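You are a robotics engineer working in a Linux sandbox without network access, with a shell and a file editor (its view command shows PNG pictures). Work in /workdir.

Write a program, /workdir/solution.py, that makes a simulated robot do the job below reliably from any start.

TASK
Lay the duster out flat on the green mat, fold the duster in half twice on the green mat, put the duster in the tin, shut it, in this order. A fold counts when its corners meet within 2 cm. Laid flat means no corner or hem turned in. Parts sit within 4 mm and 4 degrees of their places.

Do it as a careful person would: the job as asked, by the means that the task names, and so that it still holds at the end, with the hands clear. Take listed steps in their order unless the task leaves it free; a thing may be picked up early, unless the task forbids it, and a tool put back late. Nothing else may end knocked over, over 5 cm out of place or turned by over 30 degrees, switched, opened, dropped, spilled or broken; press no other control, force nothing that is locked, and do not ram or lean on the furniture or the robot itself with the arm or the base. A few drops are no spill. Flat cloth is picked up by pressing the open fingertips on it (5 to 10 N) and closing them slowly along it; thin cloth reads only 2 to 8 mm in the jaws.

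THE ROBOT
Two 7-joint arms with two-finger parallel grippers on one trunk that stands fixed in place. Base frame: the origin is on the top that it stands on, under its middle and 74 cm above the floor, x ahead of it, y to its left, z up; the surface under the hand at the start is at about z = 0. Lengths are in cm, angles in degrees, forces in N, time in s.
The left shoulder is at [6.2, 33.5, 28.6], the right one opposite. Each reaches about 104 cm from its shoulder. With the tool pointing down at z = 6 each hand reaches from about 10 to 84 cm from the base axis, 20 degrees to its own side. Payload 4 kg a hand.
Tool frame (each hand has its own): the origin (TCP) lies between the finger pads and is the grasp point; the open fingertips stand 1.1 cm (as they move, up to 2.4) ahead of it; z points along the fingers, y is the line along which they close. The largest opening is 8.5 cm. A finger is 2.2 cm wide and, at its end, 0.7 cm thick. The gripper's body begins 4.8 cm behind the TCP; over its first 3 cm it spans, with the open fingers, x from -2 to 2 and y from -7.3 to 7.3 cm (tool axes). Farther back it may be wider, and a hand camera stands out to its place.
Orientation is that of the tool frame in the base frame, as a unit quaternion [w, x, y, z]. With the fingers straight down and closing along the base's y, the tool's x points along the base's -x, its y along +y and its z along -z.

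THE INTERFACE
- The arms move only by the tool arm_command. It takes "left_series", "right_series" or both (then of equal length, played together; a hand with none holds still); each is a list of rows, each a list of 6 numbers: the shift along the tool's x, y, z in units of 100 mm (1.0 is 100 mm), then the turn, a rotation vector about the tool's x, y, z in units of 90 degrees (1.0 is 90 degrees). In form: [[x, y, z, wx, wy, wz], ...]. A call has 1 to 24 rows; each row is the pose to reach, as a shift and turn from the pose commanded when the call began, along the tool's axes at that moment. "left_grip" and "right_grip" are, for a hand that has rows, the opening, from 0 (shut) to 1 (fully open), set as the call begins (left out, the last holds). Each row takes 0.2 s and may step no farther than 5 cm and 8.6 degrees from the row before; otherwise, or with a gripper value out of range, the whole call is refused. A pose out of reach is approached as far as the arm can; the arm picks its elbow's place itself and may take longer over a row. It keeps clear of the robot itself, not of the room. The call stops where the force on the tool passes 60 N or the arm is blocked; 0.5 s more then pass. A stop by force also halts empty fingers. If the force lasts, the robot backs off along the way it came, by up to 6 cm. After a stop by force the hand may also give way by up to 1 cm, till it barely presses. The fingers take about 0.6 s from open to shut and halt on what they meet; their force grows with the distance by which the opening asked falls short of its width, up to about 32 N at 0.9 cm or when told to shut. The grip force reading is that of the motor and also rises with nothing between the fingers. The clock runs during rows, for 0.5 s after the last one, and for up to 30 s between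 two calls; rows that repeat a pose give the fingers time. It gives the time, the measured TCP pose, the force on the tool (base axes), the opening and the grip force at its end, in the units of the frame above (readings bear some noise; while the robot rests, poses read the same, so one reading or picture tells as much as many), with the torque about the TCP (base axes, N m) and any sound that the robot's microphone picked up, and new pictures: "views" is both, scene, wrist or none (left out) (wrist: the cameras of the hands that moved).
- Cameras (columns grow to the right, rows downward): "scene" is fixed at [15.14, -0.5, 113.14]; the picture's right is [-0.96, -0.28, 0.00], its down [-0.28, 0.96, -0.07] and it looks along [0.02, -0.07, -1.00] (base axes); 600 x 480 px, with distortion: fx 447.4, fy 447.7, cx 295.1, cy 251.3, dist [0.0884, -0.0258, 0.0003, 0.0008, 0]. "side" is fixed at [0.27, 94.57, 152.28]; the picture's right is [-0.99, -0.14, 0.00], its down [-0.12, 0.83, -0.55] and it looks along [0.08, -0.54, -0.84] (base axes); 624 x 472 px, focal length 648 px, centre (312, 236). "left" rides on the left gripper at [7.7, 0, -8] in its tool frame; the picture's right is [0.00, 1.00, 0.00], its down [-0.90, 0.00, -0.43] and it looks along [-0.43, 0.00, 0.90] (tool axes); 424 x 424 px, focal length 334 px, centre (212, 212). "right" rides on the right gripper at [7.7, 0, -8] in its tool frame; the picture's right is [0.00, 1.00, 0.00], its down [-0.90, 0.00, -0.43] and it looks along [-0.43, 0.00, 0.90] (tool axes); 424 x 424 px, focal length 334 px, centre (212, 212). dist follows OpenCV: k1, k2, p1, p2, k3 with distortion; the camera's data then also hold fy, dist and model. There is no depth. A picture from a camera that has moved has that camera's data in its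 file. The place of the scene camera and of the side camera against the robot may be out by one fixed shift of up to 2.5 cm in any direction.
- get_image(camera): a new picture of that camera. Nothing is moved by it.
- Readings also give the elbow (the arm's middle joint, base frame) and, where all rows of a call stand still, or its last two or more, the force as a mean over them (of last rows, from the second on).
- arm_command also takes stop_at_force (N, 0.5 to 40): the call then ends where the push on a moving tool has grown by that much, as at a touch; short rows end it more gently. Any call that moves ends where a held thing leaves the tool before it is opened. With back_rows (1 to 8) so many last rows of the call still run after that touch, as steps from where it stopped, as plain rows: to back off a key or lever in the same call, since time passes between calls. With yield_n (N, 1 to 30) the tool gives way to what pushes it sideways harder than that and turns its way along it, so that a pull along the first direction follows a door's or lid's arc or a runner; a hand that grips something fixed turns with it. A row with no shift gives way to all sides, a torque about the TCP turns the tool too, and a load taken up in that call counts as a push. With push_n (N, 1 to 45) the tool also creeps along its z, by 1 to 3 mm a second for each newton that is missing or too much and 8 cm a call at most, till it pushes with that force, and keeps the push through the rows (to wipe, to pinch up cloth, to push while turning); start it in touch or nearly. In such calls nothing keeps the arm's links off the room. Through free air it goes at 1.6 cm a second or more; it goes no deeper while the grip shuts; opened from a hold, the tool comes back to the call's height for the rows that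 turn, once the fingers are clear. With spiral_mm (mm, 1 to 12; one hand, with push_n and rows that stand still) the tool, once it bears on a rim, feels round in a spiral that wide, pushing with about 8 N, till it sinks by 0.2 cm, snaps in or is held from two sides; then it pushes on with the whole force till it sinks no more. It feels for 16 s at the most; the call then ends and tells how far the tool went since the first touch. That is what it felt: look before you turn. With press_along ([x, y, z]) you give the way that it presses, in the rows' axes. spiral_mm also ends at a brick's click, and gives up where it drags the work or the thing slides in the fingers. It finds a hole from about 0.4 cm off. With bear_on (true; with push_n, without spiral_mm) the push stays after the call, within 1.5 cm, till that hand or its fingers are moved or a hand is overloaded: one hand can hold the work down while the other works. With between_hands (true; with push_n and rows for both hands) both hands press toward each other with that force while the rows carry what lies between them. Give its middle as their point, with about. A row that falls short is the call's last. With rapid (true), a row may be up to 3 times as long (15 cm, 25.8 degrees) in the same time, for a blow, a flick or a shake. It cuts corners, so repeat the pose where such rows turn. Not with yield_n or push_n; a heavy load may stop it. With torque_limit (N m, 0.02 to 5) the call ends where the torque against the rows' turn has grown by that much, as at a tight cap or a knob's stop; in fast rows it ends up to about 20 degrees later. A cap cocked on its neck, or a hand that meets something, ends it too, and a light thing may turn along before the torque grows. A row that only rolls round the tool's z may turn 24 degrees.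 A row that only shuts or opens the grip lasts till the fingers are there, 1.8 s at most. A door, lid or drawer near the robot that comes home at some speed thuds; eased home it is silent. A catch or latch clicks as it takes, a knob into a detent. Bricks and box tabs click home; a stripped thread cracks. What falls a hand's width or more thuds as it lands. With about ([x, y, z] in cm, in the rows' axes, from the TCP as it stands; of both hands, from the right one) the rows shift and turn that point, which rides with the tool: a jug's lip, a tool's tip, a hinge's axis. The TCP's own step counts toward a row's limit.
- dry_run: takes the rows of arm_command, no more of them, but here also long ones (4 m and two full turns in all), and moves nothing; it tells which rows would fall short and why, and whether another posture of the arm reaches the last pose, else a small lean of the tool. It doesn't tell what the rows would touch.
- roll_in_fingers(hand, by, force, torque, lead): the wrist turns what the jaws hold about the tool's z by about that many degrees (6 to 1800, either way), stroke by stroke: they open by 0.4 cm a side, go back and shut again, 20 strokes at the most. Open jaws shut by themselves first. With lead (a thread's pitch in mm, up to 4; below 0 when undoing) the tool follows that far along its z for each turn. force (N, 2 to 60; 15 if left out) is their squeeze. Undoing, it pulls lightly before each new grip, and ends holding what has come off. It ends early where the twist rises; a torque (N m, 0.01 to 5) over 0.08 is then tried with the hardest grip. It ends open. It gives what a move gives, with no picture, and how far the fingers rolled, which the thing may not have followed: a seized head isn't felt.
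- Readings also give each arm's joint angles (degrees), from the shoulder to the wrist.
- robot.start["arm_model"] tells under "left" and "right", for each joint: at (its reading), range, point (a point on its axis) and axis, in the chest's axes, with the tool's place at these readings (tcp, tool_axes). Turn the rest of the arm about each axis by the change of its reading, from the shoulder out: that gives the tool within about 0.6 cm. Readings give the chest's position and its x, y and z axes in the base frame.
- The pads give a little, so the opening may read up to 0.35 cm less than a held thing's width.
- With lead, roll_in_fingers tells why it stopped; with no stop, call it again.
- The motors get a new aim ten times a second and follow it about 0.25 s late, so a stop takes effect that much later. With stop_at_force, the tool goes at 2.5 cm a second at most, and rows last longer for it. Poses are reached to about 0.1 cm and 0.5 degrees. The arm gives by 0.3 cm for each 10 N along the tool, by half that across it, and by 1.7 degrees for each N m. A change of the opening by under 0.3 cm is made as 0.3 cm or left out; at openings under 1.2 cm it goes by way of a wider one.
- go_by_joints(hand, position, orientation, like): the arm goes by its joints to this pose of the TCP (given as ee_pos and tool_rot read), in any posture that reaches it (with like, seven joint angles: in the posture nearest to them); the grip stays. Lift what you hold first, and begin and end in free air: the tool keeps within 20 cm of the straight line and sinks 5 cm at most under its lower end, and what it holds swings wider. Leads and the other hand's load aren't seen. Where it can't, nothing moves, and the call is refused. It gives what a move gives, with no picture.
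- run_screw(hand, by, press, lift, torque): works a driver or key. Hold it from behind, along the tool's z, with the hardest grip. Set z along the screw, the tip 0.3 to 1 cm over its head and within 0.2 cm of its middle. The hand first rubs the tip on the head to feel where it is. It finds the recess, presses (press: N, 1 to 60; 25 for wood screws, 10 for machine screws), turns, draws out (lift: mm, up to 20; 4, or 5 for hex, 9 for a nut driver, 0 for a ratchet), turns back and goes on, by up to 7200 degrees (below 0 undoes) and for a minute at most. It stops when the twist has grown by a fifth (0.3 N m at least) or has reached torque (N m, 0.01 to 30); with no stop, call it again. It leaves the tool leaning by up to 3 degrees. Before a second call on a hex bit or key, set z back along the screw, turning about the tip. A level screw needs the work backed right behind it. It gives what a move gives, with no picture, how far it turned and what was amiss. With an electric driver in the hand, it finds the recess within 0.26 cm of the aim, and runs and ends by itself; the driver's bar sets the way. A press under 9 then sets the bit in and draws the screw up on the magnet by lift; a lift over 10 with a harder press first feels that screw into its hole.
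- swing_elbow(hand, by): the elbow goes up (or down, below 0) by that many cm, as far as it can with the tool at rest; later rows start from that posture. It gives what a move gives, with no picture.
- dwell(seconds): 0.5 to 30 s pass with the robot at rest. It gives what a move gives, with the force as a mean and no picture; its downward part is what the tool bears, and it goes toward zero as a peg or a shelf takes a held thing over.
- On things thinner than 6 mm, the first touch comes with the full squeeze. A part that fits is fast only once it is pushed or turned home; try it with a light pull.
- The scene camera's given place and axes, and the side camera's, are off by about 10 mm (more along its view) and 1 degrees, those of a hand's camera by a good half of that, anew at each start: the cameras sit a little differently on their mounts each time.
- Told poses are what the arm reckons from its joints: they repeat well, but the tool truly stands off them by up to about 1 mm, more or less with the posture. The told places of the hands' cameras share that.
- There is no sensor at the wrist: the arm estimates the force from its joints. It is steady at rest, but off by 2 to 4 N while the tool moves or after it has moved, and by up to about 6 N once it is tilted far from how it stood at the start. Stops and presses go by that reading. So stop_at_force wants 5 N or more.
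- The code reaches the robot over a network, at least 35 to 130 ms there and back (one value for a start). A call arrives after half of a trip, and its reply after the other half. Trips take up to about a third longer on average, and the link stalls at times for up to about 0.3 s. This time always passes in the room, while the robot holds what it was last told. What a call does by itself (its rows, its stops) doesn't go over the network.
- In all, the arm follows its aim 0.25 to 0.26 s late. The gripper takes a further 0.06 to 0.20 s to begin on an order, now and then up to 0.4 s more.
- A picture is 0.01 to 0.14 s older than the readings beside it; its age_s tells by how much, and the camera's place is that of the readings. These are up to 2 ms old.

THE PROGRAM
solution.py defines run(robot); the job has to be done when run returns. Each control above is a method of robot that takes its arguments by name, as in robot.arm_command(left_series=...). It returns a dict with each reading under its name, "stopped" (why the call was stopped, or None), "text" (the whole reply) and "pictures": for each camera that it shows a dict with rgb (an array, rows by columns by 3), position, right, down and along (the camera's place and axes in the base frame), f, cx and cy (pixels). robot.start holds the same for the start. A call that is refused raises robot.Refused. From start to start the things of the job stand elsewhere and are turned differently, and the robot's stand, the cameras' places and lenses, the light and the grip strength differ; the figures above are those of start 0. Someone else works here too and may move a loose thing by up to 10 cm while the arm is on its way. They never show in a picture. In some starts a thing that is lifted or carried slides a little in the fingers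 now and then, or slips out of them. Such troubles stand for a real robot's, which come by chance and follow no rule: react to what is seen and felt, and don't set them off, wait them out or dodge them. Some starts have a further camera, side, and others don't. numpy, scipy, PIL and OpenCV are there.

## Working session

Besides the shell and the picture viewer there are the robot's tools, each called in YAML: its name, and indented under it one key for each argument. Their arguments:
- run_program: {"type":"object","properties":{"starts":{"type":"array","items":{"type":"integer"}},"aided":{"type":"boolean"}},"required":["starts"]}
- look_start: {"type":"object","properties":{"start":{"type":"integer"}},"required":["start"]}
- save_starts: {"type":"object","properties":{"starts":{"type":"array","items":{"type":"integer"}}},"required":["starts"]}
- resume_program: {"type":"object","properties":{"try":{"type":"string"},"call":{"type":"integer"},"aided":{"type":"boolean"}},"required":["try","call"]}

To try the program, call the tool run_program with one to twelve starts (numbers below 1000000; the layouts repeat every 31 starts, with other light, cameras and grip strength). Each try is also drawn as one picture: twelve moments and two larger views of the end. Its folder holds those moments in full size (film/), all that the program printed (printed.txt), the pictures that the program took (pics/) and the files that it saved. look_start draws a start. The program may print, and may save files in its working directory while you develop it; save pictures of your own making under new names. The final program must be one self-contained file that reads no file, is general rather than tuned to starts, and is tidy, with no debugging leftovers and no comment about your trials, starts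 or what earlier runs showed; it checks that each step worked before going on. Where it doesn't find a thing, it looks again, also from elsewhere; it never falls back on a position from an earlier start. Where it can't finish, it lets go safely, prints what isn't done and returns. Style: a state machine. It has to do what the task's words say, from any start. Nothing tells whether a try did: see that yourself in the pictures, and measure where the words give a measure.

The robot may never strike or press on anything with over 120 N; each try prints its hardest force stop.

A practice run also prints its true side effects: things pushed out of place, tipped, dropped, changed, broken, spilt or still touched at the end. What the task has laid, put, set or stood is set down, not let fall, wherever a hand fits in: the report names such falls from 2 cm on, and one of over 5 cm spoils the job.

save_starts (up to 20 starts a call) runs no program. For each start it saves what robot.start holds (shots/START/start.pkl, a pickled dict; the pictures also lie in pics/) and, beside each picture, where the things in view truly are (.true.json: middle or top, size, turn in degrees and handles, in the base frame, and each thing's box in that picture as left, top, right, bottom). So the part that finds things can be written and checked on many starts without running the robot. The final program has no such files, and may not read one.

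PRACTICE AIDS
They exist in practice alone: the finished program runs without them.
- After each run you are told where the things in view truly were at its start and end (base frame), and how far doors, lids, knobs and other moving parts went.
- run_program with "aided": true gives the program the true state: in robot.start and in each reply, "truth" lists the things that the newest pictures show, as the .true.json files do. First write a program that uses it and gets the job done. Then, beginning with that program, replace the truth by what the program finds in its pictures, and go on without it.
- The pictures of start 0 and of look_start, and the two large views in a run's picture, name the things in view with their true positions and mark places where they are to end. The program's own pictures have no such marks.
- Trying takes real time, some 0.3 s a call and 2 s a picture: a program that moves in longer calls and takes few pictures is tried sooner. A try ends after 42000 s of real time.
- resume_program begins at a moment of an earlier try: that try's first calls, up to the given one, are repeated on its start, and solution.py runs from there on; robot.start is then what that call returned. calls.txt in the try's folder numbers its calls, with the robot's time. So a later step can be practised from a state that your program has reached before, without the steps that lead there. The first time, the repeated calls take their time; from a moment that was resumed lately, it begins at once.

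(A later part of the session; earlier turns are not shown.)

```bash
cd /workdir; cat dev/cloth.py dev/flat.py dev/fold.py
```

```text
# ---------------------------------------------------------------- the duster's outline

SIDE = 27.8
HEM, DIAGONAL = 27.3, 39.1
FOLDED = SIDE / 2 + 0.2
RIM_STEP = 0.1


class Tip:
    """A point of the outline that juts out; quality tells how much it looks like a plain corner."""

    def __init__(self, place, inward, quality):
        self.place, self.inward, self.quality = place, inward, quality


def line_through(points):
    """Middle of points and their direction, from the first to the last."""
    middle = points.mean(0)
    along = np.linalg.svd(points - middle, full_matrices=False)[2][0]
    return middle, along * np.sign(along @ (points[-1] - points[0]))


def cross(a, b):
    return a[..., 0] * b[..., 1] - a[..., 1] * b[..., 0]


class Outline(Chart):
    """The duster as seen from above: its rim, anticlockwise in even steps, and its tips."""

    def __init__(self, sights, centre, reach, z=0.3):
        super().__init__(sights, "yellow", centre, reach, RIM_STEP, z)
        self.keep_largest(RIM_STEP)
        self.tips, self.open = [], np.zeros(len(self.rim), bool)
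        if self.area > 4:
            rim = gaussian_filter1d(self.rim[::-1], 1.5, axis=0, mode="wrap")
            walked = np.r_[0, np.linalg.norm(np.diff(rim, axis=0), axis=1).cumsum()]
            self.rim = np.c_[tuple(np.interp(np.arange(0, walked[-1], RIM_STEP), walked, c) for c in rim.T)]
            self.open = self.read(cv2.erode(np.uint8(self.seen | self.mask), self.disc(0.4), borderValue=0), self.rim) > 0
            self.centre = self.xy[self.mask].mean(0)
            self.find_tips()

    def stretch(self, first, last):
        return np.arange(first, last) % len(self.rim)

    def find_tips(self):
        before, after = self.rim - np.roll(self.rim, 12, 0), np.roll(self.rim, -12, 0) - self.rim
        turn = np.degrees(np.arctan2(cross(before, after), (before * after).sum(1)))
        for i in np.flatnonzero((turn > 32) & (turn == maximum_filter1d(turn, 25, mode="wrap"))):
            if not self.open[self.stretch(i - 20, i + 20)].all():
                continue
            (a, to_tip), (b, away) = (line_through(self.rim[self.stretch(i + k, i + k + 17)]) for k in (-21, 5))
            angle = 180 - np.degrees(np.arctan2(cross(to_tip, away), to_tip @ away))
            apex = a + to_tip * cross(b - a, away) / max(cross(to_tip, away), 0.2)
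            blunt = np.linalg.norm(self.rim[self.stretch(i - 5, i + 6)] - apex, axis=1).min()
            quality = np.exp(-((angle - 88) / 26)**2 - (max(blunt - 0.2, 0) / 0.3)**2)
            self.tips.append(Tip(apex if blunt < 0.4 else self.rim[i], heading(away - to_tip), quality))

    def fit(self, size):
        """The rectangle of a size whose sides follow most of the outline without cutting through it."""
        rim, half = self.rim[self.open | (self.open.sum() < 30)][::3], np.asarray(size) / 2
        tries = []
        for yaw in range(0, 180, 2):
            axes = np.array([unit(yaw), unit(yaw + 90)])
            along = self.rim @ axes.T
            tries += [Rect(np.array(c) @ axes, yaw, size) for c in product(*zip(along.min(0) + half, along.max(0) - half))]
        gaps = np.array([rect.outside(rim) for rect in tries])
        best = tries[(np.exp(-(gaps / 0.5)**2) - 2 * (gaps > 0.8)).sum(1).argmax()]
        v = least_squares(lambda v: Rect(v[:2], v[2], size).outside(rim), np.r_[best.centre, best.yaw],
                          loss="cauchy", f_scale=0.3, max_nfev=20).x
        return Rect(v[:2], v[2], size)

    def tip_near(self, place, within):
        """The most corner-like tip near a place, if there is one."""
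        return max((t for t in self.tips if dist(t.place, place) < within), key=lambda t: t.quality, default=None)

    def corner_tips(self, rect):
        """The tips at a rectangle's corners; where none is seen, the corner or the outline's nearest point stands in."""
        tips = []
        for k, corner in enumerate(rect.corners()):
            tip, gaps = self.tip_near(corner, 3.5), np.linalg.norm(self.rim - corner, axis=1)
            place = tip.place if tip and tip.quality > 0.3 else self.rim[gaps.argmin()] if self.open[gaps.argmin()] else corner
            tips.append(Tip(place, rect.yaw + 225 + 90 * k, tip.quality + 0.01 if tip else 0))
        return tips

    def share(self, rect):
        """The duster's area against a rectangle's, counting what is hidden of the rectangle as covered."""
        hidden = ~self.seen & ~self.mask & (rect.outside(self.xy) < 0)
        return (self.area + hidden.sum() * self.cell**2) / rect.size.prod()

    def farthest(self, direction):
        """The point of the outline that lies farthest in a direction."""
        place = self.rim[(self.rim @ unit(direction)).argmax()]
        return Tip(place, heading(self.centre - place), 0)

    def rim_toward(self, place, direction):
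        """Where a line from a place inside the outline leaves it."""
        offsets = self.rim - place
        return self.rim[(offsets @ unit(direction) / np.linalg.norm(offsets, axis=1)).argmax()]

    def between(self, a, b):
        """The length of the rim between two places on it, the shorter way round."""
        steps = abs(np.subtract(*(np.linalg.norm(self.rim - place, axis=1).argmin() for place in (a, b))))
        return min(steps, len(self.rim) - steps) * RIM_STEP

    def misfit(self, rect):
        """How far (cm) the outline falls short of a rectangle at the most, and how far it juts out of it."""
        gaps = rect.outside(self.rim[self.open])
        return -gaps.min(initial=0), gaps.max(initial=0)

    def flaws(self, tips):
        """By how much (cm) the diagonals between four tips fall short, and the outline bulges beyond them."""
        corners = np.array([tip.place for tip in tips])
        sides = np.roll(corners, -1, 0) - corners
        beyond = cross(self.rim[self.open][:, None] - corners, sides) / np.maximum(np.linalg.norm(sides, axis=1), 1)
        return DIAGONAL - np.linalg.norm(corners[:2] - corners[2:], axis=1).min(), beyond.max(initial=0)

    def differs(self, earlier):
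        """Whether this outline, as far as it is seen, is not where an earlier one was."""
        rims = [self.rim[self.open][::5], earlier.rim[earlier.open][::5]]
        rims[1] = rims[1][self.read(cv2.erode(np.uint8(self.seen), self.disc(1.0)), rims[1]) > 0]
        rims[0] = rims[0][earlier.read(cv2.erode(np.uint8(earlier.seen), self.disc(1.0)), rims[0]) > 0]
        if not len(self.rim):
            return True
        gaps = np.hstack([np.linalg.norm(a[:, None] - b[::3], axis=-1).min(1) for a, b in zip(rims, (earlier.rim, self.rim))])
        return len(gaps) > 0 and np.mean(gaps > 1.5) > 0.35


# ---------------------------------------------------------------- laying flat

POSTS = (((6, 33), 4.7), ((0, 0), 5.4), ((6, -33), 4.7))
# The edge that the fingers hold ends so far ahead of them.
FLOP = 4.5
# Distance before the end and height of the hands on their way down; the lower hem first skims the table.
LAY_PATH = ((32, 30), (31, 24.8), (26, 23.2), (21, 20), (15, 15), (8, 9), (2.5, 4.2), (0, 2.0))
# Places against the mat's middle, each with the height at which hanging cloth passes it.
DRAG_PATH = (((6, -22), 38), ((9, -10), 25), ((15, 1), 13), ((16.7, 15), 4.5))


def spare(sheet, mat):
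    """How far (cm) a sheet lies inside the mat and off the robot's feet."""
    feet = [sheet.outside(np.array(centre)) - radius for centre, radius in POSTS]
    return min(0.5 - mat.outside(sheet.corners()).max(), *feet)


def resting_place(sheet, mat):
    """The place on the mat that has room for a sheet and takes the least turning."""
    def cost(v):
        room = min(spare(Rect(v[:2], v[2], sheet.size), mat), 1.5)
        return ((v[2] - sheet.yaw) / 40)**2 + dist(v[:2], sheet.centre) / 200 - room

    starts = [np.r_[mat.centre, sheet.yaw + turn] for turn in (-30, 0, 30)]
    fits = [minimize(cost, v, method="Nelder-Mead", options={"initial_simplex": v + np.eye(4, 3) * 3, "xatol": 0.05})
            for v in starts]
    v = min(fits, key=lambda fit: fit.fun).x
    return Rect(v[:2], v[2], sheet.size)


class Spreader:
    """Opens the duster and places it on the mat."""

    def __init__(self, hands):
        self.hands, self.arms, self.scene = hands, hands.arms, hands.scene

    def trail(self, hand, inward, hanging):
        """Draws the cloth that one hand holds over the mat, so that it trails behind and opens."""
        start = self.arms.where(hand)
        route, place, facing = [start + UP * max((38 if hanging else 4) - start[2], 0)], start[:2], inward
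        for spot, z in DRAG_PATH[0 if hanging else 1:]:
            spot = self.scene.mat.at(*spot)
            facing = nearest(heading(place - spot) if len(route) > hanging else self.scene.mat.yaw - 105, facing)
            yaw = start[3] + facing - inward
            route.append(pose(spot, z if hanging else 4.5, yaw + roll_excess(hand, spot, yaw)))
            place = spot
        self.hands.carry({hand: route + [route[-1] + pose(3.5 * unit(facing), -3.3, 0)]})
        self.arms.hold([hand], 2, grip={hand: 3.0})
        self.hands.lift(hand)

    def drag(self, outline, attempt):
        """Takes the duster by one point and trails it: flat where it lies before the mat, else hanging."""
        mat, tin = self.scene.mat, self.scene.tin
        way = unit(mat.yaw + 75)
        tips = outline.tips + [outline.farthest(heading(way) + turn) for turn in (0, -90, 180, 90)]
        hanging = attempt > 1 or (outline.centre - mat.centre) @ way > -15 or tin.outside(outline.rim).min() < 0.5
        if tin.outside(outline.centre) < 0:
            tips = [Tip(tin.centre - ON_TOP.depth * unit(tin.yaw), tin.yaw, 0)]
            self.scene.mind(self.scene.lid)
        plans = []
        for tip in tips:
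            later = [(mat.at(*DRAG_PATH[-1][0]), nearest(mat.yaw - 97 - tip.inward, 0))]
            hand, p, cost = self.hands.nearer_hand(tip, ON_TOP, later, "left")
            plans.append((cost - 3 * tip.quality - (0 if hanging else tip.place @ way), hand, p, tip))
        plans.sort(key=lambda plan: plan[0])
        _, hand, p, tip = plans[attempt % 2 if hanging and len(plans) > 1 else 0]
        self.scene.park(OTHER[hand])
        self.hands.take(hand, p, tip, ON_TOP, outline)
        self.trail(hand, tip.inward, hanging)
        self.scene.mind(tin, self.scene.lid)
        self.scene.duster = mat.at(11, -2)

    def plan_lay(self, outline, gentle, skip):
        """A pair of tips to lift the duster by: the best but for skip, or None if there is none."""
        tips = outline.tips + [outline.farthest(direction) for direction in range(0, 360, 45)]
        lines = []
        for right, left in product(tips, repeat=2):
            line = left.place - right.place
            along, length = nearest(heading(line), 45), np.linalg.norm(line)
            if 12 < length < SIDE + 2 and -55 < along < 130:
                side = np.sign(cross(line, outline.centre - right.place))
                askew = nearest(np.array([right.inward - side * 45, left.inward - side * 135]), along) - along
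                merit = (right.quality + 0.1) * (left.quality + 0.1) * np.exp(-askew @ askew / 60**2)
                whole_hem = 0.15 + np.exp(-((outline.between(right.place, left.place) - HEM) / 2.2)**2)
                merit *= whole_hem * min(length / SIDE, 1)**2 * (1 if side > 0 else 0.4)
                lines.append((merit, along, {"left": left, "right": right}))
        plans = []
        for merit, along, tips in sorted(lines, key=lambda line: -line[0])[:8]:
            pinches, later, sheet = {}, {}, self.laying_place()
            for hand, side in zip(HANDS, (1, -1)):
                off = nearest(along + 90 + side * 90 - tips[hand].inward, 0)
                square = tips[hand].quality > 0.3 and 15 < abs(off) < 85 and not gentle
                pinches[hand] = AT_CORNER._replace(askew=45 * np.sign(off)) if square else ON_TOP._replace(askew=off)
                later[hand] = [(sheet.at(side * (12.8 - pinches[hand].aside), SIDE / 2), sheet.yaw - along + off - pinches[hand].askew)]
            pair = Pair(self.hands, tips, pinches, later)
            if pair.cost < 14:
                plans.append((merit * np.exp(-pair.cost / 8), pair))
        return sorted(plans, key=lambda plan: -plan[0])[skip % len(plans)][1] if plans else None

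    def laying_place(self):
        """Where both hands have room to lay the duster down: over the mat's far edge."""
        return Rect(self.scene.mat.at(8, -3.5), self.scene.mat.yaw + 14, SIDE)

    def lay(self, outline, pair):
        """Lifts the duster by two tips till it hangs, stretches it and trails it down."""
        sheet, along = self.laying_place(), pair.along
        pair.take(outline)
        taut = SIDE - 0.8 - sum(pinch.aside for pinch in pair.pinches.values())
        pair.span = min(pair.span, taut - 4)
        pair.go([(pair.middle, 5, pair.along, 0)])
        for hand in HANDS:
            pair.yaws[hand] += nearest(along - pair.tips[hand].inward - pair.pinches[hand].askew, 0, 180) + pair.along - along
        stops = [(sheet.at(0, SIDE / 2 - FLOP - before), z, sheet.yaw, 0) for before, z in LAY_PATH]
        pair.go([(pair.middle, 20, pair.along, 0), (sheet.at(2, -12), 34, sheet.yaw, 0)])
        pair.stretch(taut)
        pair.go(stops[:1])
        pair.go(stops[1:], step=1.8)
        pair.release(5.0)
        self.scene.duster = sheet.centre

    def tug(self, outline, tip, shift, turn=0.0, curl=0.0, depth=PRESSING.depth):
        """Slides a tip along under the pressing fingertips, then strokes outward over what curls up there."""
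        arms, end = self.arms, tip.place + shift + depth * unit(tip.inward + turn)
        hand, p, _ = self.hands.nearer_hand(tip, PRESSING._replace(depth=depth), [(end, turn)], "right")
        self.scene.park(OTHER[hand])
        self.hands.compare(self.hands.hover(hand, p, PRESSING.opening), outline)
        push = arms.bear_on(hand, p, PRESSING.opening, PRESSING.push) + PRESSING.push
        rows = arms.steer({hand: turned(arms.where(hand), end, turn)}, fixed_end=False)
        arms.press(hand, arms.trace(rows, 0.9, 6)[hand], push)
        if curl:
            raised = arms.where(hand) + 0.75 * UP
            stroke = arms.trace({hand: [raised, raised - pose((depth + curl) * unit(tip.inward), 0, 0)]}, 0.9)
            arms.play({hand: stroke[hand][:1 + np.cumprod(arms.margin(stroke)[1:] > 0.8).sum()]})
        self.hands.lift(hand)
        self.scene.duster = outline.centre + shift / 2

    def smooth(self, outline, sheet, tips, skip):
        """Draws the duster out where it falls shortest, at a corner or at the middle of a side.

        A ridge or a curl is drawn out at its own end. What is tucked under unrolls when the other end is drawn away.
        """
        plain = np.array([tip.quality for tip in tips])
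        plain = np.r_[plain, (plain + np.roll(plain, 1)) / 2]
        tips = tips + [Tip(outline.rim_toward(outline.centre, way), way + 180, 0) for way in sheet.yaw + np.arange(0, 360, 90)]
        short = np.repeat([DIAGONAL, SIDE], 4) / 2 - [dist(tip.place, outline.centre) for tip in tips]
        opposite = [2, 3, 0, 1, 6, 7, 4, 5]
        across = short + short[opposite]
        tucked = (across > 2.8) & (np.minimum(plain, plain[opposite]) < 0.5)
        costs = [self.hands.nearer_hand(tip, PRESSING, (), "right")[2] / 4 + 0.3 * unit(tip.inward)[1] for tip in tips]
        k = np.argsort(costs - across - np.where(tucked, 2 * plain, short / 2))[skip % len(tips)]
        unrolling = tucked[k] and plain[k] > plain[opposite[k]]
        pull, curl = (across[k] + 1.5, 0) if unrolling else (across[k], np.clip(across[k], 0.5, 3))
        self.tug(outline, tips[k], -pull * unit(tips[k].inward), curl=curl)

    def rub_out(self, outline, tip, depth):
        """Unrolls a corner whose very tip is turned under: rubs it inward, then draws it out by the freed tip."""
        self.tug(outline, tip, 2.8 * unit(tip.inward), depth=depth)
        outline = self.scene.find_duster()
        freed = outline.rim_toward(tip.place + 6 * unit(tip.inward), tip.inward + 180)
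        self.tug(outline, Tip(freed, tip.inward, 0), tip.place - freed - 1.2 * unit(tip.inward), depth=1.2)

    def place(self, outline, sheet, tips):
        """Slides the flat duster wholly onto the mat, by the corner that has the longest way out."""
        goal = resting_place(sheet, self.scene.mat)
        shifts = goal.corners() - [tip.place for tip in tips]
        k = np.argmin([shift @ unit(tip.inward) - np.linalg.norm(shift) / 2 for shift, tip in zip(shifts, tips)])
        self.tug(outline, tips[k], shifts[k], goal.yaw - sheet.yaw)


# ---------------------------------------------------------------- folding

# Distance before the end, height and lean of the hands while they lay the hanging halves down.
DRAPE_PATH = ((19.7, 15, 15), (18.4, 12.9, 15), (14.4, 11.7, 15), (10, 9.4, 17), (5, 5.3, 21), (0, 1.0, 25))
# Where the hands end that, against the mat's middle.
DRAPE_END = np.array([15.0, -1.9])
# Share of the way, height as a share of it, and tilt of the hand that takes one end of the strip over to the other.
FLIP_PATH = ((0.03, 0.12, -39), (0.18, 0.3, -25), (0.5, 0.41, -5), (0.75, 0.35, 8), (0.95, 0.2, 12), (1, 0.05, 13))
# Distance, height and tilt of the open hand that then strokes the end down and leaves.
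FLIP_STROKE = ((-0.5, 2.0, 8), (1.0, 1.7, 2), (3.8, 1.5, 0), (3.8, 5, 0), (0, 12, 0))
# How far from the crease that hand holds the end, and how far short of the other end it lets go.
FLIP_ASIDE, FLIP_SHORT = 9.0, 4.8


def fold_sheet(hands, outline, tips):
    """Lifts the duster along its middle line, turns it by a quarter and lays the hanging halves down together."""
    mat = hands.scene.mat
    corners = np.array([tip.place for tip in tips])
    near, *_, far = sorted((corners + np.roll(corners, 1, 0)) / 2, key=lambda middle: middle @ unit(mat.yaw))
    along = heading(far - near)
    near, far = (outline.rim_toward((near + far) / 2, along + turn) for turn in (180, 0))
    later = {hand: [(mat.at(*DRAPE_END + [0, side * SIDE / 2]), mat.yaw + 90 - along)] for hand, side in zip(HANDS, (1, -1))}
    pair = Pair(hands, {"right": Tip(near, along, 0), "left": Tip(far, along + 180, 0)}, dict.fromkeys(HANDS, AT_HEM), later)
    pair.take(outline)
    pair.go([(pair.middle, 15, pair.along, 0), (mat.at(*DRAPE_END - [9, 0]), 15, mat.yaw + 50, -5)])
    pair.go([(mat.at(*DRAPE_END - [before, 0]), z, mat.yaw + 90, -lean) for before, z, lean in DRAPE_PATH], step=2.0)
    pair.release()
    hands.scene.duster = mat.at(*DRAPE_END - [5, 0])


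def straighten_strip(spreader, outline, strip):
    """Draws out the end of the strip's crease that falls shortest."""
    ends = [(outline.farthest(strip.yaw + turn).place, strip.at(*strip.size * [side, -1] / 2), strip.yaw + turn + 180)
            for side, turn in ((1, -45), (-1, -135))]
    place, corner, inward = max(ends, key=lambda end: dist(*end[:2]))
    spreader.tug(outline, Tip(place, inward, 0), corner - place, curl=0.5)


def fold_strip(hands, outline, strip):
    """Takes the right end of the once folded duster over onto its left end."""
    arms, way = hands.arms, strip.yaw
    near = hands.scoop(outline, strip, FLIP_ASIDE)
    start, end = near + SCOOP_DEPTH * unit(way), outline.rim_toward(near + FOLDED * unit(way), way) - FLIP_SHORT * unit(way)
    route = [edge_on(start + share * (end - start), 1.1 + z * dist(start, end), way, 0.3, tilt) for share, z, tilt in FLIP_PATH]
    hands.make_sure(arms.move({"right": route}, step=1.5, turn=5), "right")
    arms.hold(["right"], 3, grip={"right": 3.4})
    arms.move({"right": [edge_on(end + d * unit(way), z, way, 3.4, tilt) for d, z, tilt in FLIP_STROKE]}, step=1.2)
    hands.scene.duster = strip.centre + SIDE / 4 * unit(way)
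```

```bash
cd /workdir; cat dev/tin.py dev/main.py dev/s13.py dev/x3.py dev/spy.py mk.sh
```

```text
# ---------------------------------------------------------------- the tin

# Distance before the end, height and lean of the hand while it draws the hanging packet in over the tin's rim.
STOW_PATH = ((19, 19, 0), (18.5, 15, 0), (13, 13.5, 0), (8, 10, 0), (3, 5.8, -6), (0, 3, -14), (0, 1.6, -16))
KNOB_GRIP = 1.7
SEATED = 4.3


def free_place(tin, home, lid, zones):
    """The place nearest to home where the tin is out of some zones, and how much better it is than its own."""
    def overlap(box, other):
        return max(1 - min(other.outside(box.rim()).min(), box.outside(other.corners()).min()), 0)

    def cost(box):
        between = Rect((box.centre + tin.centre) / 2, (box.yaw + tin.yaw) / 2, TIN_SIDE)
        return (dist(box.centre, home.centre) + abs(box.yaw - yaw) / 6
                + 12 * sum(overlap(box, zone) for zone in zones)
                + 200 * (sum(overlap(box, solid) for solid in (lid, *ROOM[:2])) + overlap(between, lid)))

    yaw = nearest(home.yaw, tin.yaw, 90)
    shifts = product(range(-6, 25, 2), range(-26, 9, 2), (0, nearest(zones[0].yaw - yaw, 0, 90)))
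    best = min((Rect(home.centre + [x, y], yaw + turn, TIN_SIDE, TIN_HEIGHT) for x, y, turn in shifts), key=cost)
    return best, cost(tin) - cost(best)


def move_tin(arms, scene, goal):
    """Takes the tin by a wall and sets it down at goal."""
    hand, tin = "right", scene.tin
    turn, reach = goal.yaw - tin.yaw, (TIN_SIDE - TIN_WALL) / 2
    out = tin.yaw + np.repeat([0, 90, 180, 270], 2)
    poses = unwound(hand, [pose(tin.centre + reach * unit(a), 2.2, a + side) for a, side in zip(out, [90, -90] * 4)])
    ends = np.array([turned(p, goal.centre + reach * unit(a + turn), turn) for a, p in zip(out, poses)])
    room = np.minimum(room_for(hand, poses, ROOM), room_for(hand, ends, ROOM))
    best = (np.minimum(room, 5) - abs(poses[:, 3] - arms.where(hand)[3]) / 200).argmax()
    p, end = poses[best], ends[best]
    arms.travel(hand, p + 5 * UP, grip={hand: 3.6})
    if arms.move({hand: p}, step=1.0, stop_at_force=8):
        arms.hold([hand], 2, grip={hand: 0})
    if arms.holds(hand):
        arms.move({hand: [p + 1.2 * UP, end + 1.2 * UP]}, step=1.5, turn=5)
        arms.touch(hand, arms.where(hand) - 1.6 * UP, 6)
        tin.centre, tin.yaw = goal.centre + (arms.where(hand) - end)[:2], goal.yaw
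    arms.hold([hand], 2, grip={hand: 3.0})
    arms.move({hand: arms.where(hand) + 9 * UP})


def take_packet(hands, outline, packet):
    """Pinches the folded duster at the middle of its second fold; gives how much of it that takes up."""
    hands.scene.park("left")
    hands.take_layers("right", packet.centre, packet.yaw + 180, AT_PACKET, outline)
    return AT_PACKET.depth + AT_PACKET.opening / 2


def stow_packet(hands, outline, packet):
    """Lifts the folded duster by its second fold and draws it into the tin."""
    def route(way):
        end = tin.centre + last * unit(way)
        return [pose(end - before * unit(way), z, way + grip, lean, way) for before, z, lean in STOW_PATH]

    scene, arms, tin, hand = hands.scene, hands.arms, hands.scene.tin, "right"
    last = min(FOLDED / 2 + 0.7 - take_packet(hands, outline, packet), 4.2)
    p = arms.where(hand)
    grip = nearest(90, p[3] - packet.yaw, 180)
    hands.carry({hand: [pose(p[:2] - back * unit(packet.yaw), z, p[3]) + [0, 0, 0, 0, *(share * p[4:])]
                        for back, z, share in ((1, 5, 0.7), (3, 11, 0.3), (3, 19, 0))]})
    scene.mind(scene.lid)
    scene.duster = tin.centre
    way = min(nearest(tin.yaw + np.arange(0, 360, 90), packet.yaw),
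              key=lambda way: ((way - packet.yaw) / 120)**2 + max(3 - room_for(hand, route(way), arms.boxes).min(), 0))
    for _ in range(3):
        way, aim = nearest(tin.yaw, way, 90), tin.centre
        hands.carry({hand: pose(aim - 4 * unit(way), 19, way + grip)})
        if scene.follow(tin, [hands.eyes.snap(hand)]) > 0.2 and dist(tin.centre, aim) < 2:
            break
    way = nearest(tin.yaw, way, 90)
    hands.carry({hand: route(way)[:2]})
    hands.carry({hand: route(way)[2:]}, step=1.2, stop_at_force=12)
    arms.move({hand: [arms.where(hand) + pose(1.2 * unit(way), 0.3, 0)] * 3}, grip={hand: arms.width(hand) + 2.4})
    hands.lift(hand)
    scene.mind(tin, scene.lid)


def lies_in_tin(sight, tin):
    """Whether the duster is seen inside the tin, with nothing of it on or over the rim."""
    chart = Chart([sight], "yellow", tin.centre, 16, 0.15, z=TIN_HEIGHT, blue_hides=False)
    depth = tin.outside(chart.xy[chart.mask])
    inside, over = ((depth < -TIN_WALL).sum() * chart.cell**2, (depth > -TIN_WALL / 2).sum() * chart.cell**2)
    return inside > 80 and over < 0.6


def take_knob(arms, scene, knob, above, yaws, goal, turn=0.0):
    """Comes down on the lid's knob from a height and grips it, with the hand that has most room up to goal."""
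    yaws, leans = np.array(list(product(yaws, range(-20, 21, 5)))).T
    heights = KNOB_GRIP + 1.1 * np.sin(np.radians(abs(leans)))
    plans = []
    for hand in HANDS:
        poses = unwound(hand, [pose(knob, z, yaw, lean, yaw) for z, yaw, lean in zip(heights, yaws, leans)])
        ends = np.array([turned(p, goal, turn) for p in poses]) + SEATED * UP
        room = np.min([room_for(hand, q, ROOM) for q in (poses, (poses + ends) / 2, ends)], axis=0)
        cost = (2 * np.maximum(2 - room, 0)**2 + (leans / 10)**2 + 3 * (hand == "left")
                + abs(poses[:, 3] - arms.where(hand)[3]) / 200)
        plans.append((cost.min(), hand, poses[cost.argmin()]))
    _, hand, p = min(plans, key=lambda plan: plan[0])
    scene.park(OTHER[hand])
    arms.travel(hand, p + above * UP, grip={hand: 5.6})
    if arms.touch(hand, p, 7):
        arms.move({hand: arms.where(hand) + 0.4 * UP})
    arms.hold([hand], 2, grip={hand: 0})
    if arms.width(hand) < 2:
        leave_knob(arms, hand)
        raise Trouble("the lid's knob does not come into the fingers")
    return hand


def leave_knob(arms, hand):
    arms.hold([hand], 2, grip={hand: 5.6})
    arms.move({hand: arms.where(hand) + 8 * UP})


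def set_lid_down(arms, hand, place, turn=0.0):
    """Takes the lid, if it is still held, to a free place and sets it down there."""
    lifted = arms.where(hand) * (1 - UP) + max(arms.where(hand)[2] + 1.5, KNOB_GRIP + SEATED + 3) * UP
    over = turned(lifted, place, turn)
    if arms.holds(hand) and arms.move({hand: [lifted, over]}, step=2.5, turn=5):
        arms.touch(hand, over * (1 - UP) + (KNOB_GRIP - 1.2) * UP, 9)


def put_lid_on(arms, scene):
    """Takes the lid by its knob and presses it onto the tin; True if it went home, else it is taken back."""
    tin, lid = scene.tin, scene.lid
    turn = nearest(tin.yaw - lid.yaw, 0, 90)
    hand = take_knob(arms, scene, lid.centre, 4, range(0, 360, 15), tin.centre, turn)
    start = arms.where(hand)
    seat = turned(start, tin.centre, turn) + SEATED * UP
    carried = arms.move({hand: [start + (SEATED + 1.8) * UP, seat + 1.8 * UP]}, step=2.5, turn=5)
    zero = np.clip(arms.force(hand)[2], -4, 4)
    home = carried and arms.touch(hand, seat - 0.9 * UP, 6) and abs(arms.where(hand)[2] - seat[2]) < 0.25
    if home:
        arms.press(hand, [arms.where(hand)] * 3, zero + 10)
    else:
        set_lid_down(arms, hand, lid.centre, -turn)
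    leave_knob(arms, hand)
    return home


def take_lid_off(arms, scene, knob):
    """Takes a lid that lies askew on the tin, or leans on it, back to where it lay before."""
    tin = scene.tin
    slope = heading([tin.outside(knob + step) - tin.outside(knob - step) for step in np.eye(2)])
    hand = take_knob(arms, scene, knob, 9, slope + np.add.outer([0, 180], [-15, 0, 15]).ravel(), scene.lid.centre)
    set_lid_down(arms, hand, scene.lid.centre)
    leave_knob(arms, hand)


# ---------------------------------------------------------------- the job

MOST_STEPS = 60
LEFT_TO_DO = {"find_things": 0, "make_room": 0, "spread": 0, "fold_once": 1, "fold_twice": 1, "check_folds": 1,
              "put_back": 2, "stow": 2, "check_tin": 2, "shut": 3, "check_lid": 3}
STEPS = ("laying the duster flat on the mat", "folding it twice", "putting it in the tin", "shutting the tin")


class Job:
    """The state machine. Each state looks whether the step before it has worked, acts, and names the next."""

    def __init__(self, robot):
        self.robot, self.arms = robot, Arms(robot)
        self.eyes = Eyes(robot, self.arms)
        self.scene = Scene(self.arms, self.eyes)
        self.hands = Hands(self.arms, self.eyes, self.scene)
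        self.spreader = Spreader(self.hands)
        self.tin_moves = self.drags = self.lays = self.tugs = self.rubs = self.idle = 0
        self.restarts = self.troubles = 0
        self.least_flaw = np.inf
        self.flat = self.tin_home = None
        self.pressed_home = False

    def run(self):
        state = "find_things"
        for _ in range(MOST_STEPS):
            try:
                state, self.troubles = getattr(self, state)(), 0
            except (Trouble, self.robot.Refused) as trouble:
                print(f"{state}: {trouble}")
                self.troubles += 1
                self.let_go()
                state = "spread" if state == "fold_once" else state
            if state == "done":
                return
        print("Not done:", ", ".join(STEPS[LEFT_TO_DO[state]:]))

    def let_go(self):
        """Sets down whatever the hands still hold and takes them clear."""
        arms = self.arms
        try:
            for hand in HANDS:
                if not arms.holds(hand):
                    arms.hold([hand], 1, grip={hand: max(arms.width(hand), 2.5)})
                    if arms.where(hand)[2] < 8:
                        self.hands.lift(hand)
            holding = [hand for hand in HANDS if arms.holds(hand)]
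            if len(holding) == 1 and arms.where(holding[0])[2] > 8 and arms.width(holding[0]) < 2:
                self.scene.park(OTHER[holding[0]])
                self.spreader.trail(holding[0], self.scene.mat.yaw - 105, hanging=True)
            elif holding:
                arms.move({hand: arms.where(hand) * (1 - UP) + 1.5 * UP for hand in holding}, step=0.5, stop_at_force=5)
                arms.hold(holding, 2, grip={hand: arms.width(hand) + 2.2 for hand in holding})
                self.hands.lift(*holding)
        except (Trouble, self.robot.Refused):
            arms.hold(HANDS, 2, grip=dict.fromkeys(HANDS, 4.0))
        self.scene.mind(*(box for box in (self.scene.tin, self.scene.lid) if box))

    def start_over(self):
        self.least_flaw, self.tugs, self.rubs, self.lays, self.restarts = np.inf, 0, 0, 2, self.restarts + 1
        return "make_room"

    def shift_tin(self, zones, worth):
        """Moves the tin out of some zones, as near its own place as they allow; False if it may stay."""
        scene = self.scene
        scene.measure(scene.tin)
        self.tin_home = self.tin_home or Rect(scene.tin.centre, scene.tin.yaw, TIN_SIDE)
        goal, gain = free_place(scene.tin, self.tin_home, scene.lid, zones)
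        self.tin_moves = self.tin_moves + 1 if gain > worth and self.tin_moves < 3 else 0
        if self.tin_moves:
            move_tin(self.arms, scene, goal)
        return self.tin_moves > 0

    def find_things(self):
        self.arms.set_posture("right", PARK["right"])
        self.scene.find_mat()
        self.scene.find_boxes()
        return "make_room"

    def make_room(self):
        mat = self.scene.mat
        zones = [Rect(mat.at(5, -2), mat.yaw, mat.size + [10, 12]), Rect(mat.at(0, -30), mat.yaw, (28, 24))]
        return "make_room" if self.shift_tin(zones, 12) else "spread"

    def spread(self):
        spreader, mat, outline = self.spreader, self.scene.mat, self.scene.find_duster()
        sheet = outline.fit((SIDE, SIDE))
        tips = outline.corner_tips(sheet)
        share, (slack, bulge) = outline.share(sheet), outline.flaws(tips)
        flaw = max(slack, 1.4 * bulge, 40 * (0.985 - share))
        self.idle = self.idle + 1 if flaw > self.least_flaw - 0.15 else 0
        self.least_flaw, self.tugs = min(flaw, self.least_flaw), self.tugs + 1
        placed = spare(sheet, mat) > -0.4 - 0.15 * self.tugs
        allowed = 3.2 if self.idle >= 3 else min(1.0 + 0.15 * (self.lays + self.tugs) + 1.0 * (not placed), 3.2)
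        blunt = [tip for tip in tips if 0 < tip.quality < 0.55]
        if flaw < 2.5 and blunt and self.rubs < 2:
            self.rubs += 1
            spreader.rub_out(outline, min(blunt, key=lambda tip: tip.quality), 2.6 if self.rubs == 1 else 0.8)
            return "spread"
        if flaw < allowed and placed:
            self.flat = outline, tips
            return "fold_once"
        if flaw < allowed and self.tugs < 12:
            self.least_flaw = np.inf
            spreader.place(outline, sheet, tips)
        elif flaw < 7.5 and bulge < 2.9 and self.idle < (3 if flaw < 3.2 else 2) and self.tugs < 10:
            spreader.smooth(outline, sheet, tips, self.idle + self.troubles)
        else:
            self.least_flaw, self.tugs = np.inf, 0
            self.open_heap(outline, share)
        return "spread"

    def open_heap(self, outline, share):
        """Draws a heap out by one corner, or lays it anew by two, as far as it has got."""
        spreader = self.spreader
        heaped = outline.centre[1] < self.scene.mat.centre[1] - 22 or self.scene.tin.outside(outline.centre) < 0
        pair = None if heaped else spreader.plan_lay(outline, self.lays > 0 and share < 0.62, self.troubles)
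        if pair:
            self.lays += 1
            spreader.lay(outline, pair)
        else:
            self.drags += 1
            spreader.drag(outline, self.drags - 1)

    def fold_once(self):
        self.tugs = 0
        fold_sheet(self.hands, *self.flat)
        return "fold_twice"

    def packet(self, outline, allowed):
        """The square that the twice folded duster fills, or None where its corners do not meet."""
        square = outline.fit((FOLDED, FOLDED))
        return square if sum(outline.misfit(square)) < allowed + 0.5 * self.restarts else None

    def fold_twice(self):
        mat, outline = self.scene.mat, self.scene.find_duster()
        strip = outline.fit((SIDE, FOLDED)).facing(mat.yaw + 90)
        short, over = outline.misfit(strip)
        askew = strip.size[0] < SIDE or mat.outside(strip.corners()).max() > 2.5
        if askew or over > 0.9 + 0.4 * self.restarts or short > 5.5 - self.tugs:
            return self.start_over()
        if short > 1.6 + self.tugs / 2:
            self.tugs += 1
            straighten_strip(self.spreader, outline, strip)
            return "fold_twice"
        fold_strip(self.hands, outline, strip)
        return "check_folds"

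    def check_folds(self):
        return "put_back" if self.packet(self.scene.find_duster(), 0.95) else self.start_over()

    def put_back(self):
        return "put_back" if self.shift_tin([Rect(self.scene.duster, self.scene.mat.yaw, FOLDED + 3)], 3) else "stow"

    def stow(self):
        outline = self.scene.find_duster()
        packet = self.packet(outline, 1.5)
        if packet is None:
            return self.start_over()
        stow_packet(self.hands, outline, packet.facing(self.scene.mat.yaw - 90))
        return "check_tin"

    def check_tin(self):
        sight = self.scene.measure(self.scene.tin)
        return "shut" if lies_in_tin(sight, self.scene.tin) else self.start_over()

    def shut(self):
        self.scene.measure(self.scene.lid)
        self.pressed_home = put_lid_on(self.arms, self.scene)
        return "check_lid"

    def check_lid(self):
        tin, lid, knob = self.scene.tin, self.scene.lid, self.scene.find_knob()
        if self.pressed_home and dist(knob, tin.centre) < 1.2:
            return "done"
        self.pressed_home = False
        if tin.outside(knob) < TIN_SIDE / np.sqrt(2) and dist(knob, lid.centre) > 3:
            take_lid_off(self.arms, self.scene, knob)
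            return "check_lid"
        lid.centre = knob
        return "check_tin"


def run(robot):
    Job(robot).run()

LIMIT.update(t=1100,real=4800)
PUSH={341:10,342:13,343:10,347:13,356:10,363:13,364:10,368:13,344:10,348:13,350:10,353:13}
_take_packet=take_packet
def take_packet(hands,outline,packet):
    global AT_PACKET
    AT_PACKET=AT_PACKET._replace(push=PUSH.get(startno(),10)+0.); note('>> S0'); return _take_packet(hands,outline,packet)
watch(None,'straighten_strip',True); watch(Spreader,'rub_out',True); watch(Job,'start_over',True)
_p2=Arms.play
def play2(self,rows,*a,**k):
    if LIMIT.get('look')==2 and VIEWS and not a and 'views' not in k and list(rows)==['right'] and rows['right'][-1][2]<8 and 'push_n' not in k: k['views']='wrist'
    if LIMIT.get('look')==1 and VIEWS and not a and 'views' not in k and 'push_n' in k and 'grip' in k: k['views']='wrist'
    return _p2(self,rows,*a,**k)
Arms.play=play2
def looking(name,level):
    f=getattr(Job,name)
    def g(self):
        LIMIT['look']=level; note('>> V aside',9.0,'layers',FLIP_SHORT)
        try: return f(self)
        finally: LIMIT['look']=0
    setattr(Job,name,g)
looking('fold_twice',2); looking('stow',1)
if os.environ.get('V')=='2':
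    def run(robot):
        job=begin(robot); job.find_things(); job.make_room(); job.scene.duster=np.array([24,15.]); job.fold_twice(); job.scene.duster=np.array([24,22.])
        job.robot._r.poly=Rect((24.7,22),0,14.2).corners(); job.put_back(); job.stow()
if os.environ.get('V')=='3':
    def run(robot):
        job=begin(robot); job.find_things(); job.make_room(); job.robot._r.poly=Rect((20,15),10,27.8).corners(); job.robot._r.own=[0,1,2,3]; job.scene.duster=np.array([20,15.]); o=job.scene.find_duster(); job.spreader.rub_out(o,o.tips[0],2.6)

import os, sys, traceback, builtins
ROBOT=None; VIEWS=not os.environ.get('V')
def startno(): return int(os.getcwd().split('start')[-1])
def note(*a): ROBOT.note(*a)
def print(*a): builtins.print(*a); note('PRINT',*a)
def fmt(v):
    if isinstance(v,Rect): return f'R({v.centre.round(2).tolist()} {v.yaw:.1f} {v.size.round(1).tolist()} t{v.top:.1f})'
    if isinstance(v,Tip): return f'Tip({v.place.round(1).tolist()} {v.inward:.0f} q{v.quality:.2f})'
    if isinstance(v,Outline): return f'Outline(a{v.area/784:.3f} open{v.open.mean() if len(v.open) else 0:.2f} {fmt(v.tips)})'
    if isinstance(v,Pair): return f'Pair(c{v.cost:.1f} along{v.along:.0f} {fmt(v.tips)} {fmt(v.poses)})'
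    if isinstance(v,np.ndarray): return str(v.round(1).tolist())
    if isinstance(v,(list,tuple)): return '['+' '.join(fmt(x) for x in v)+']'
    if isinstance(v,dict): return '{'+' '.join(f'{k}:{fmt(x)}' for k,x in v.items())+'}'
    if isinstance(v,(float,np.floating)): return f'{v:.2f}'
    if isinstance(v,(str,int,bool,np.bool_,type(None))): return str(v)
    return '.'
def watch(owner,name,before=False):
    f=globals()[name] if owner is None else getattr(owner,name)
    def g(*a,**k):
        if before: note('>>',name,fmt([x for x in a if not isinstance(x,Outline)]))
        r=f(*a,**k)
        if not before: note('==',name,fmt([x for x in a if not isinstance(x,Outline)]),'->',fmt(r))
        return r
    if owner is None: globals()[name]=g
    else: setattr(owner,name,staticmethod(g) if isinstance(owner.__dict__[name],staticmethod) else g)
_play=Arms.play
def play(self,rows,*a,**k):
    m=self.margin(rows)
    if len(m)>6 or m.min()<1: self.robot.note('  margin',m.min().round(1),'at',m.argmin(),'of',len(m),{h:np.round(r[-1]).tolist() for h,r in rows.items()})
    if m.min()<0.5 and os.environ.get('V'):
        for i in range(len(m)):
            if m[i]<0.5: builtins.print(self.robot.n+1,i,m[i].round(1),[(h[0],rows[h][i].round().astype(int).tolist(),float(clearance(h,rows[h][i],self.boxes).round(1)[0]),int(joint_margin(h,rows[h][i])[0])) for h in rows])
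    if (len(rows)==2 or LIMIT.get('look') and self.holds(next(iter(rows)))) and not a and 'views' not in k and 'push_n' not in k and VIEWS: k['views']='both'
    return _play(self,rows,*a,**k)
Arms.play=play
def dump(job,state):
    sc=job.scene
    _pk.dump(dict(state=state,gains=job.eyes.gains,fixes=job.eyes.fixes,shut=job.arms.shut,duster=sc.duster,
        rects={k:getattr(sc,k) and vars(getattr(sc,k)) for k in('mat','tin','lid')},
        home=job.tin_home and vars(job.tin_home),job={k:v for k,v in vars(job).items() if isinstance(v,(int,bool))}),open(f'state{job.robot.n:03d}.pk','wb'))
def load(job,path):
    d=_pk.load(open(path,'rb')); sc=job.scene
    job.eyes.gains,job.eyes.fixes,job.arms.shut,sc.duster=d['gains'],d['fixes'],d['shut'],d['duster']
    for k,v in d['rects'].items(): setattr(sc,k,v and Rect(**v))
    vars(job).update(d['job']); job.tin_home=d['home'] and Rect(**d['home']); sc.mind(sc.tin,sc.lid); dump(job,d['state']); return d['state']
class Enough(BaseException): pass
LIMIT=dict(t=900,real=4500)
def staged(name):
    f=getattr(Job,name)
    def g(self):
        if self.arms.reading['time']-self.robot.start['time']>LIMIT['t'] or _tm.time()-self.robot.t0>LIMIT['real']: raise Enough
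        note('STATE',name,'after call',self.robot.n,'t',self.arms.reading['time']); dump(self,name)
        if os.environ.get('V'): builtins.print('STATE',name,self.robot.n,self.arms.reading['time'])
        return f(self)
    setattr(Job,name,g)
for _n in LEFT_TO_DO: staged(_n)
for _o,_n in ((Outline,'misfit'),(Outline,'flaws'),(Outline,'differs'),(Scene,'follow'),(Scene,'find_duster'),(Spreader,'plan_lay'),(Hands,'hover'),(Arms,'pinch'),
              (None,'free_place'),(None,'lies_in_tin'),(None,'put_lid_on'),(Scene,'find_knob'),(None,'knob_in'),(None,'resting_place')): watch(_o,_n)
for _o,_n in ((Spreader,'drag'),(Spreader,'lay'),(Spreader,'tug'),(Spreader,'smooth'),(Spreader,'place'),(Spreader,'trail'),(Pair,'take'),(Pair,'stretch'),(Pair,'release'),(Hands,'take'),(Hands,'scoop'),(None,'move_tin'),(None,'take_lid_off'),(Job,'let_go')): watch(_o,_n,True)
def begin(robot):
    global ROBOT
    ROBOT=Spy(robot); return Job(ROBOT)
def guarded(f,*a):
    try: f(*a)
    except Enough: print('ENOUGH')
    except Exception: print(traceback.format_exc())
def run(robot): guarded(begin(robot).run)


import pickle as _pk, time as _tm
class Spy:
    def __init__(s,r):
        s._r=r; s.start=r.start; s.Refused=r.Refused; s.n=0; s.t0=_tm.time(); s.f=open('log.txt','w'); s.truth={}; s._keep(r.start)
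    def note(s,*a): s.f.write(' '.join(map(str,a))+'\n'); s.f.flush()
    def _keep(s,r):
        for t in r.get('truth',[]) or []: s.truth[t['name']]=t if 'centre' in t else s.truth.get(t['name'],t)
        if r.get('pictures'):
            d=dict(r); d['pictures']={c:dict(p,rgb=cv2.imencode('.png',p['rgb'])[1]) for c,p in r['pictures'].items()}
            _pk.dump(d,open(f'r{s.n:03d}.pkl','wb'))
            for t in r.get('truth',[]) or []:
                if t['name'][:3]=='tin' and 'centre' in t: s.note('    B',t['name'],t['centre'],t['yaw'],t['tilt'])
                if t['name']=='duster': s.note('    T',t['own_corners'],'top',t['top_z'],'open',t['lies_open'],{k:v for k,v in t.items() if k not in('name','own_corners','top_z','lies_open','corners','box','centre')} or '')
    def __getattr__(s,name):
        def f(**k):
            s.n+=1
            try: r=getattr(s._r,name)(**k)
            except s.Refused as e: s.note(s.n,name,'REFUSED',e); raise
            o={a:b for a,b in k.items() if not a.endswith('series') and a not in('press_along','orientation','like') and b!='none'}
            s.note(s.n,name[:4],f"t={r.get('time')} real={_tm.time()-s.t0:.0f}",o,(r.get('stopped') or '')[:110], r['text'][:300] if name=='dry_run' else [l for l in r['text'].split('\n') if 'reach' in l or not l.startswith(('time','left','right','chest')) and 'stopped' not in l] or '')
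            for h in HANDS:
                if (h+'_series' in k or k.get('hand')==h) and h+'_ee_pos' in r:
                    s.note('   ',h[0],r[h+'_ee_pos'],'F',r[h+'_wrist_force'],*(('M',r[h+'_wrist_torque']) if 'push_n' in k else ()),'w',r[h+'_grip_width'],r[h+'_finger_force'],'q',[round(x) for x in r[h+'_joint angles']],'e',[round(x) for x in r[h+'_elbow']])
            s._keep(r)
            return r
        return f
cd /workdir/dev; cat core.py sight.py cloth.py arms.py eyes.py scene.py hands.py flat.py fold.py tin.py main.py > ../final.py
if [ -n "$1" ]; then cat ../final.py spy.py x3.py $1.py > ../solution.py; else cp ../final.py ../solution.py; fi; cd ..; python3 -m py_compile solution.py
```

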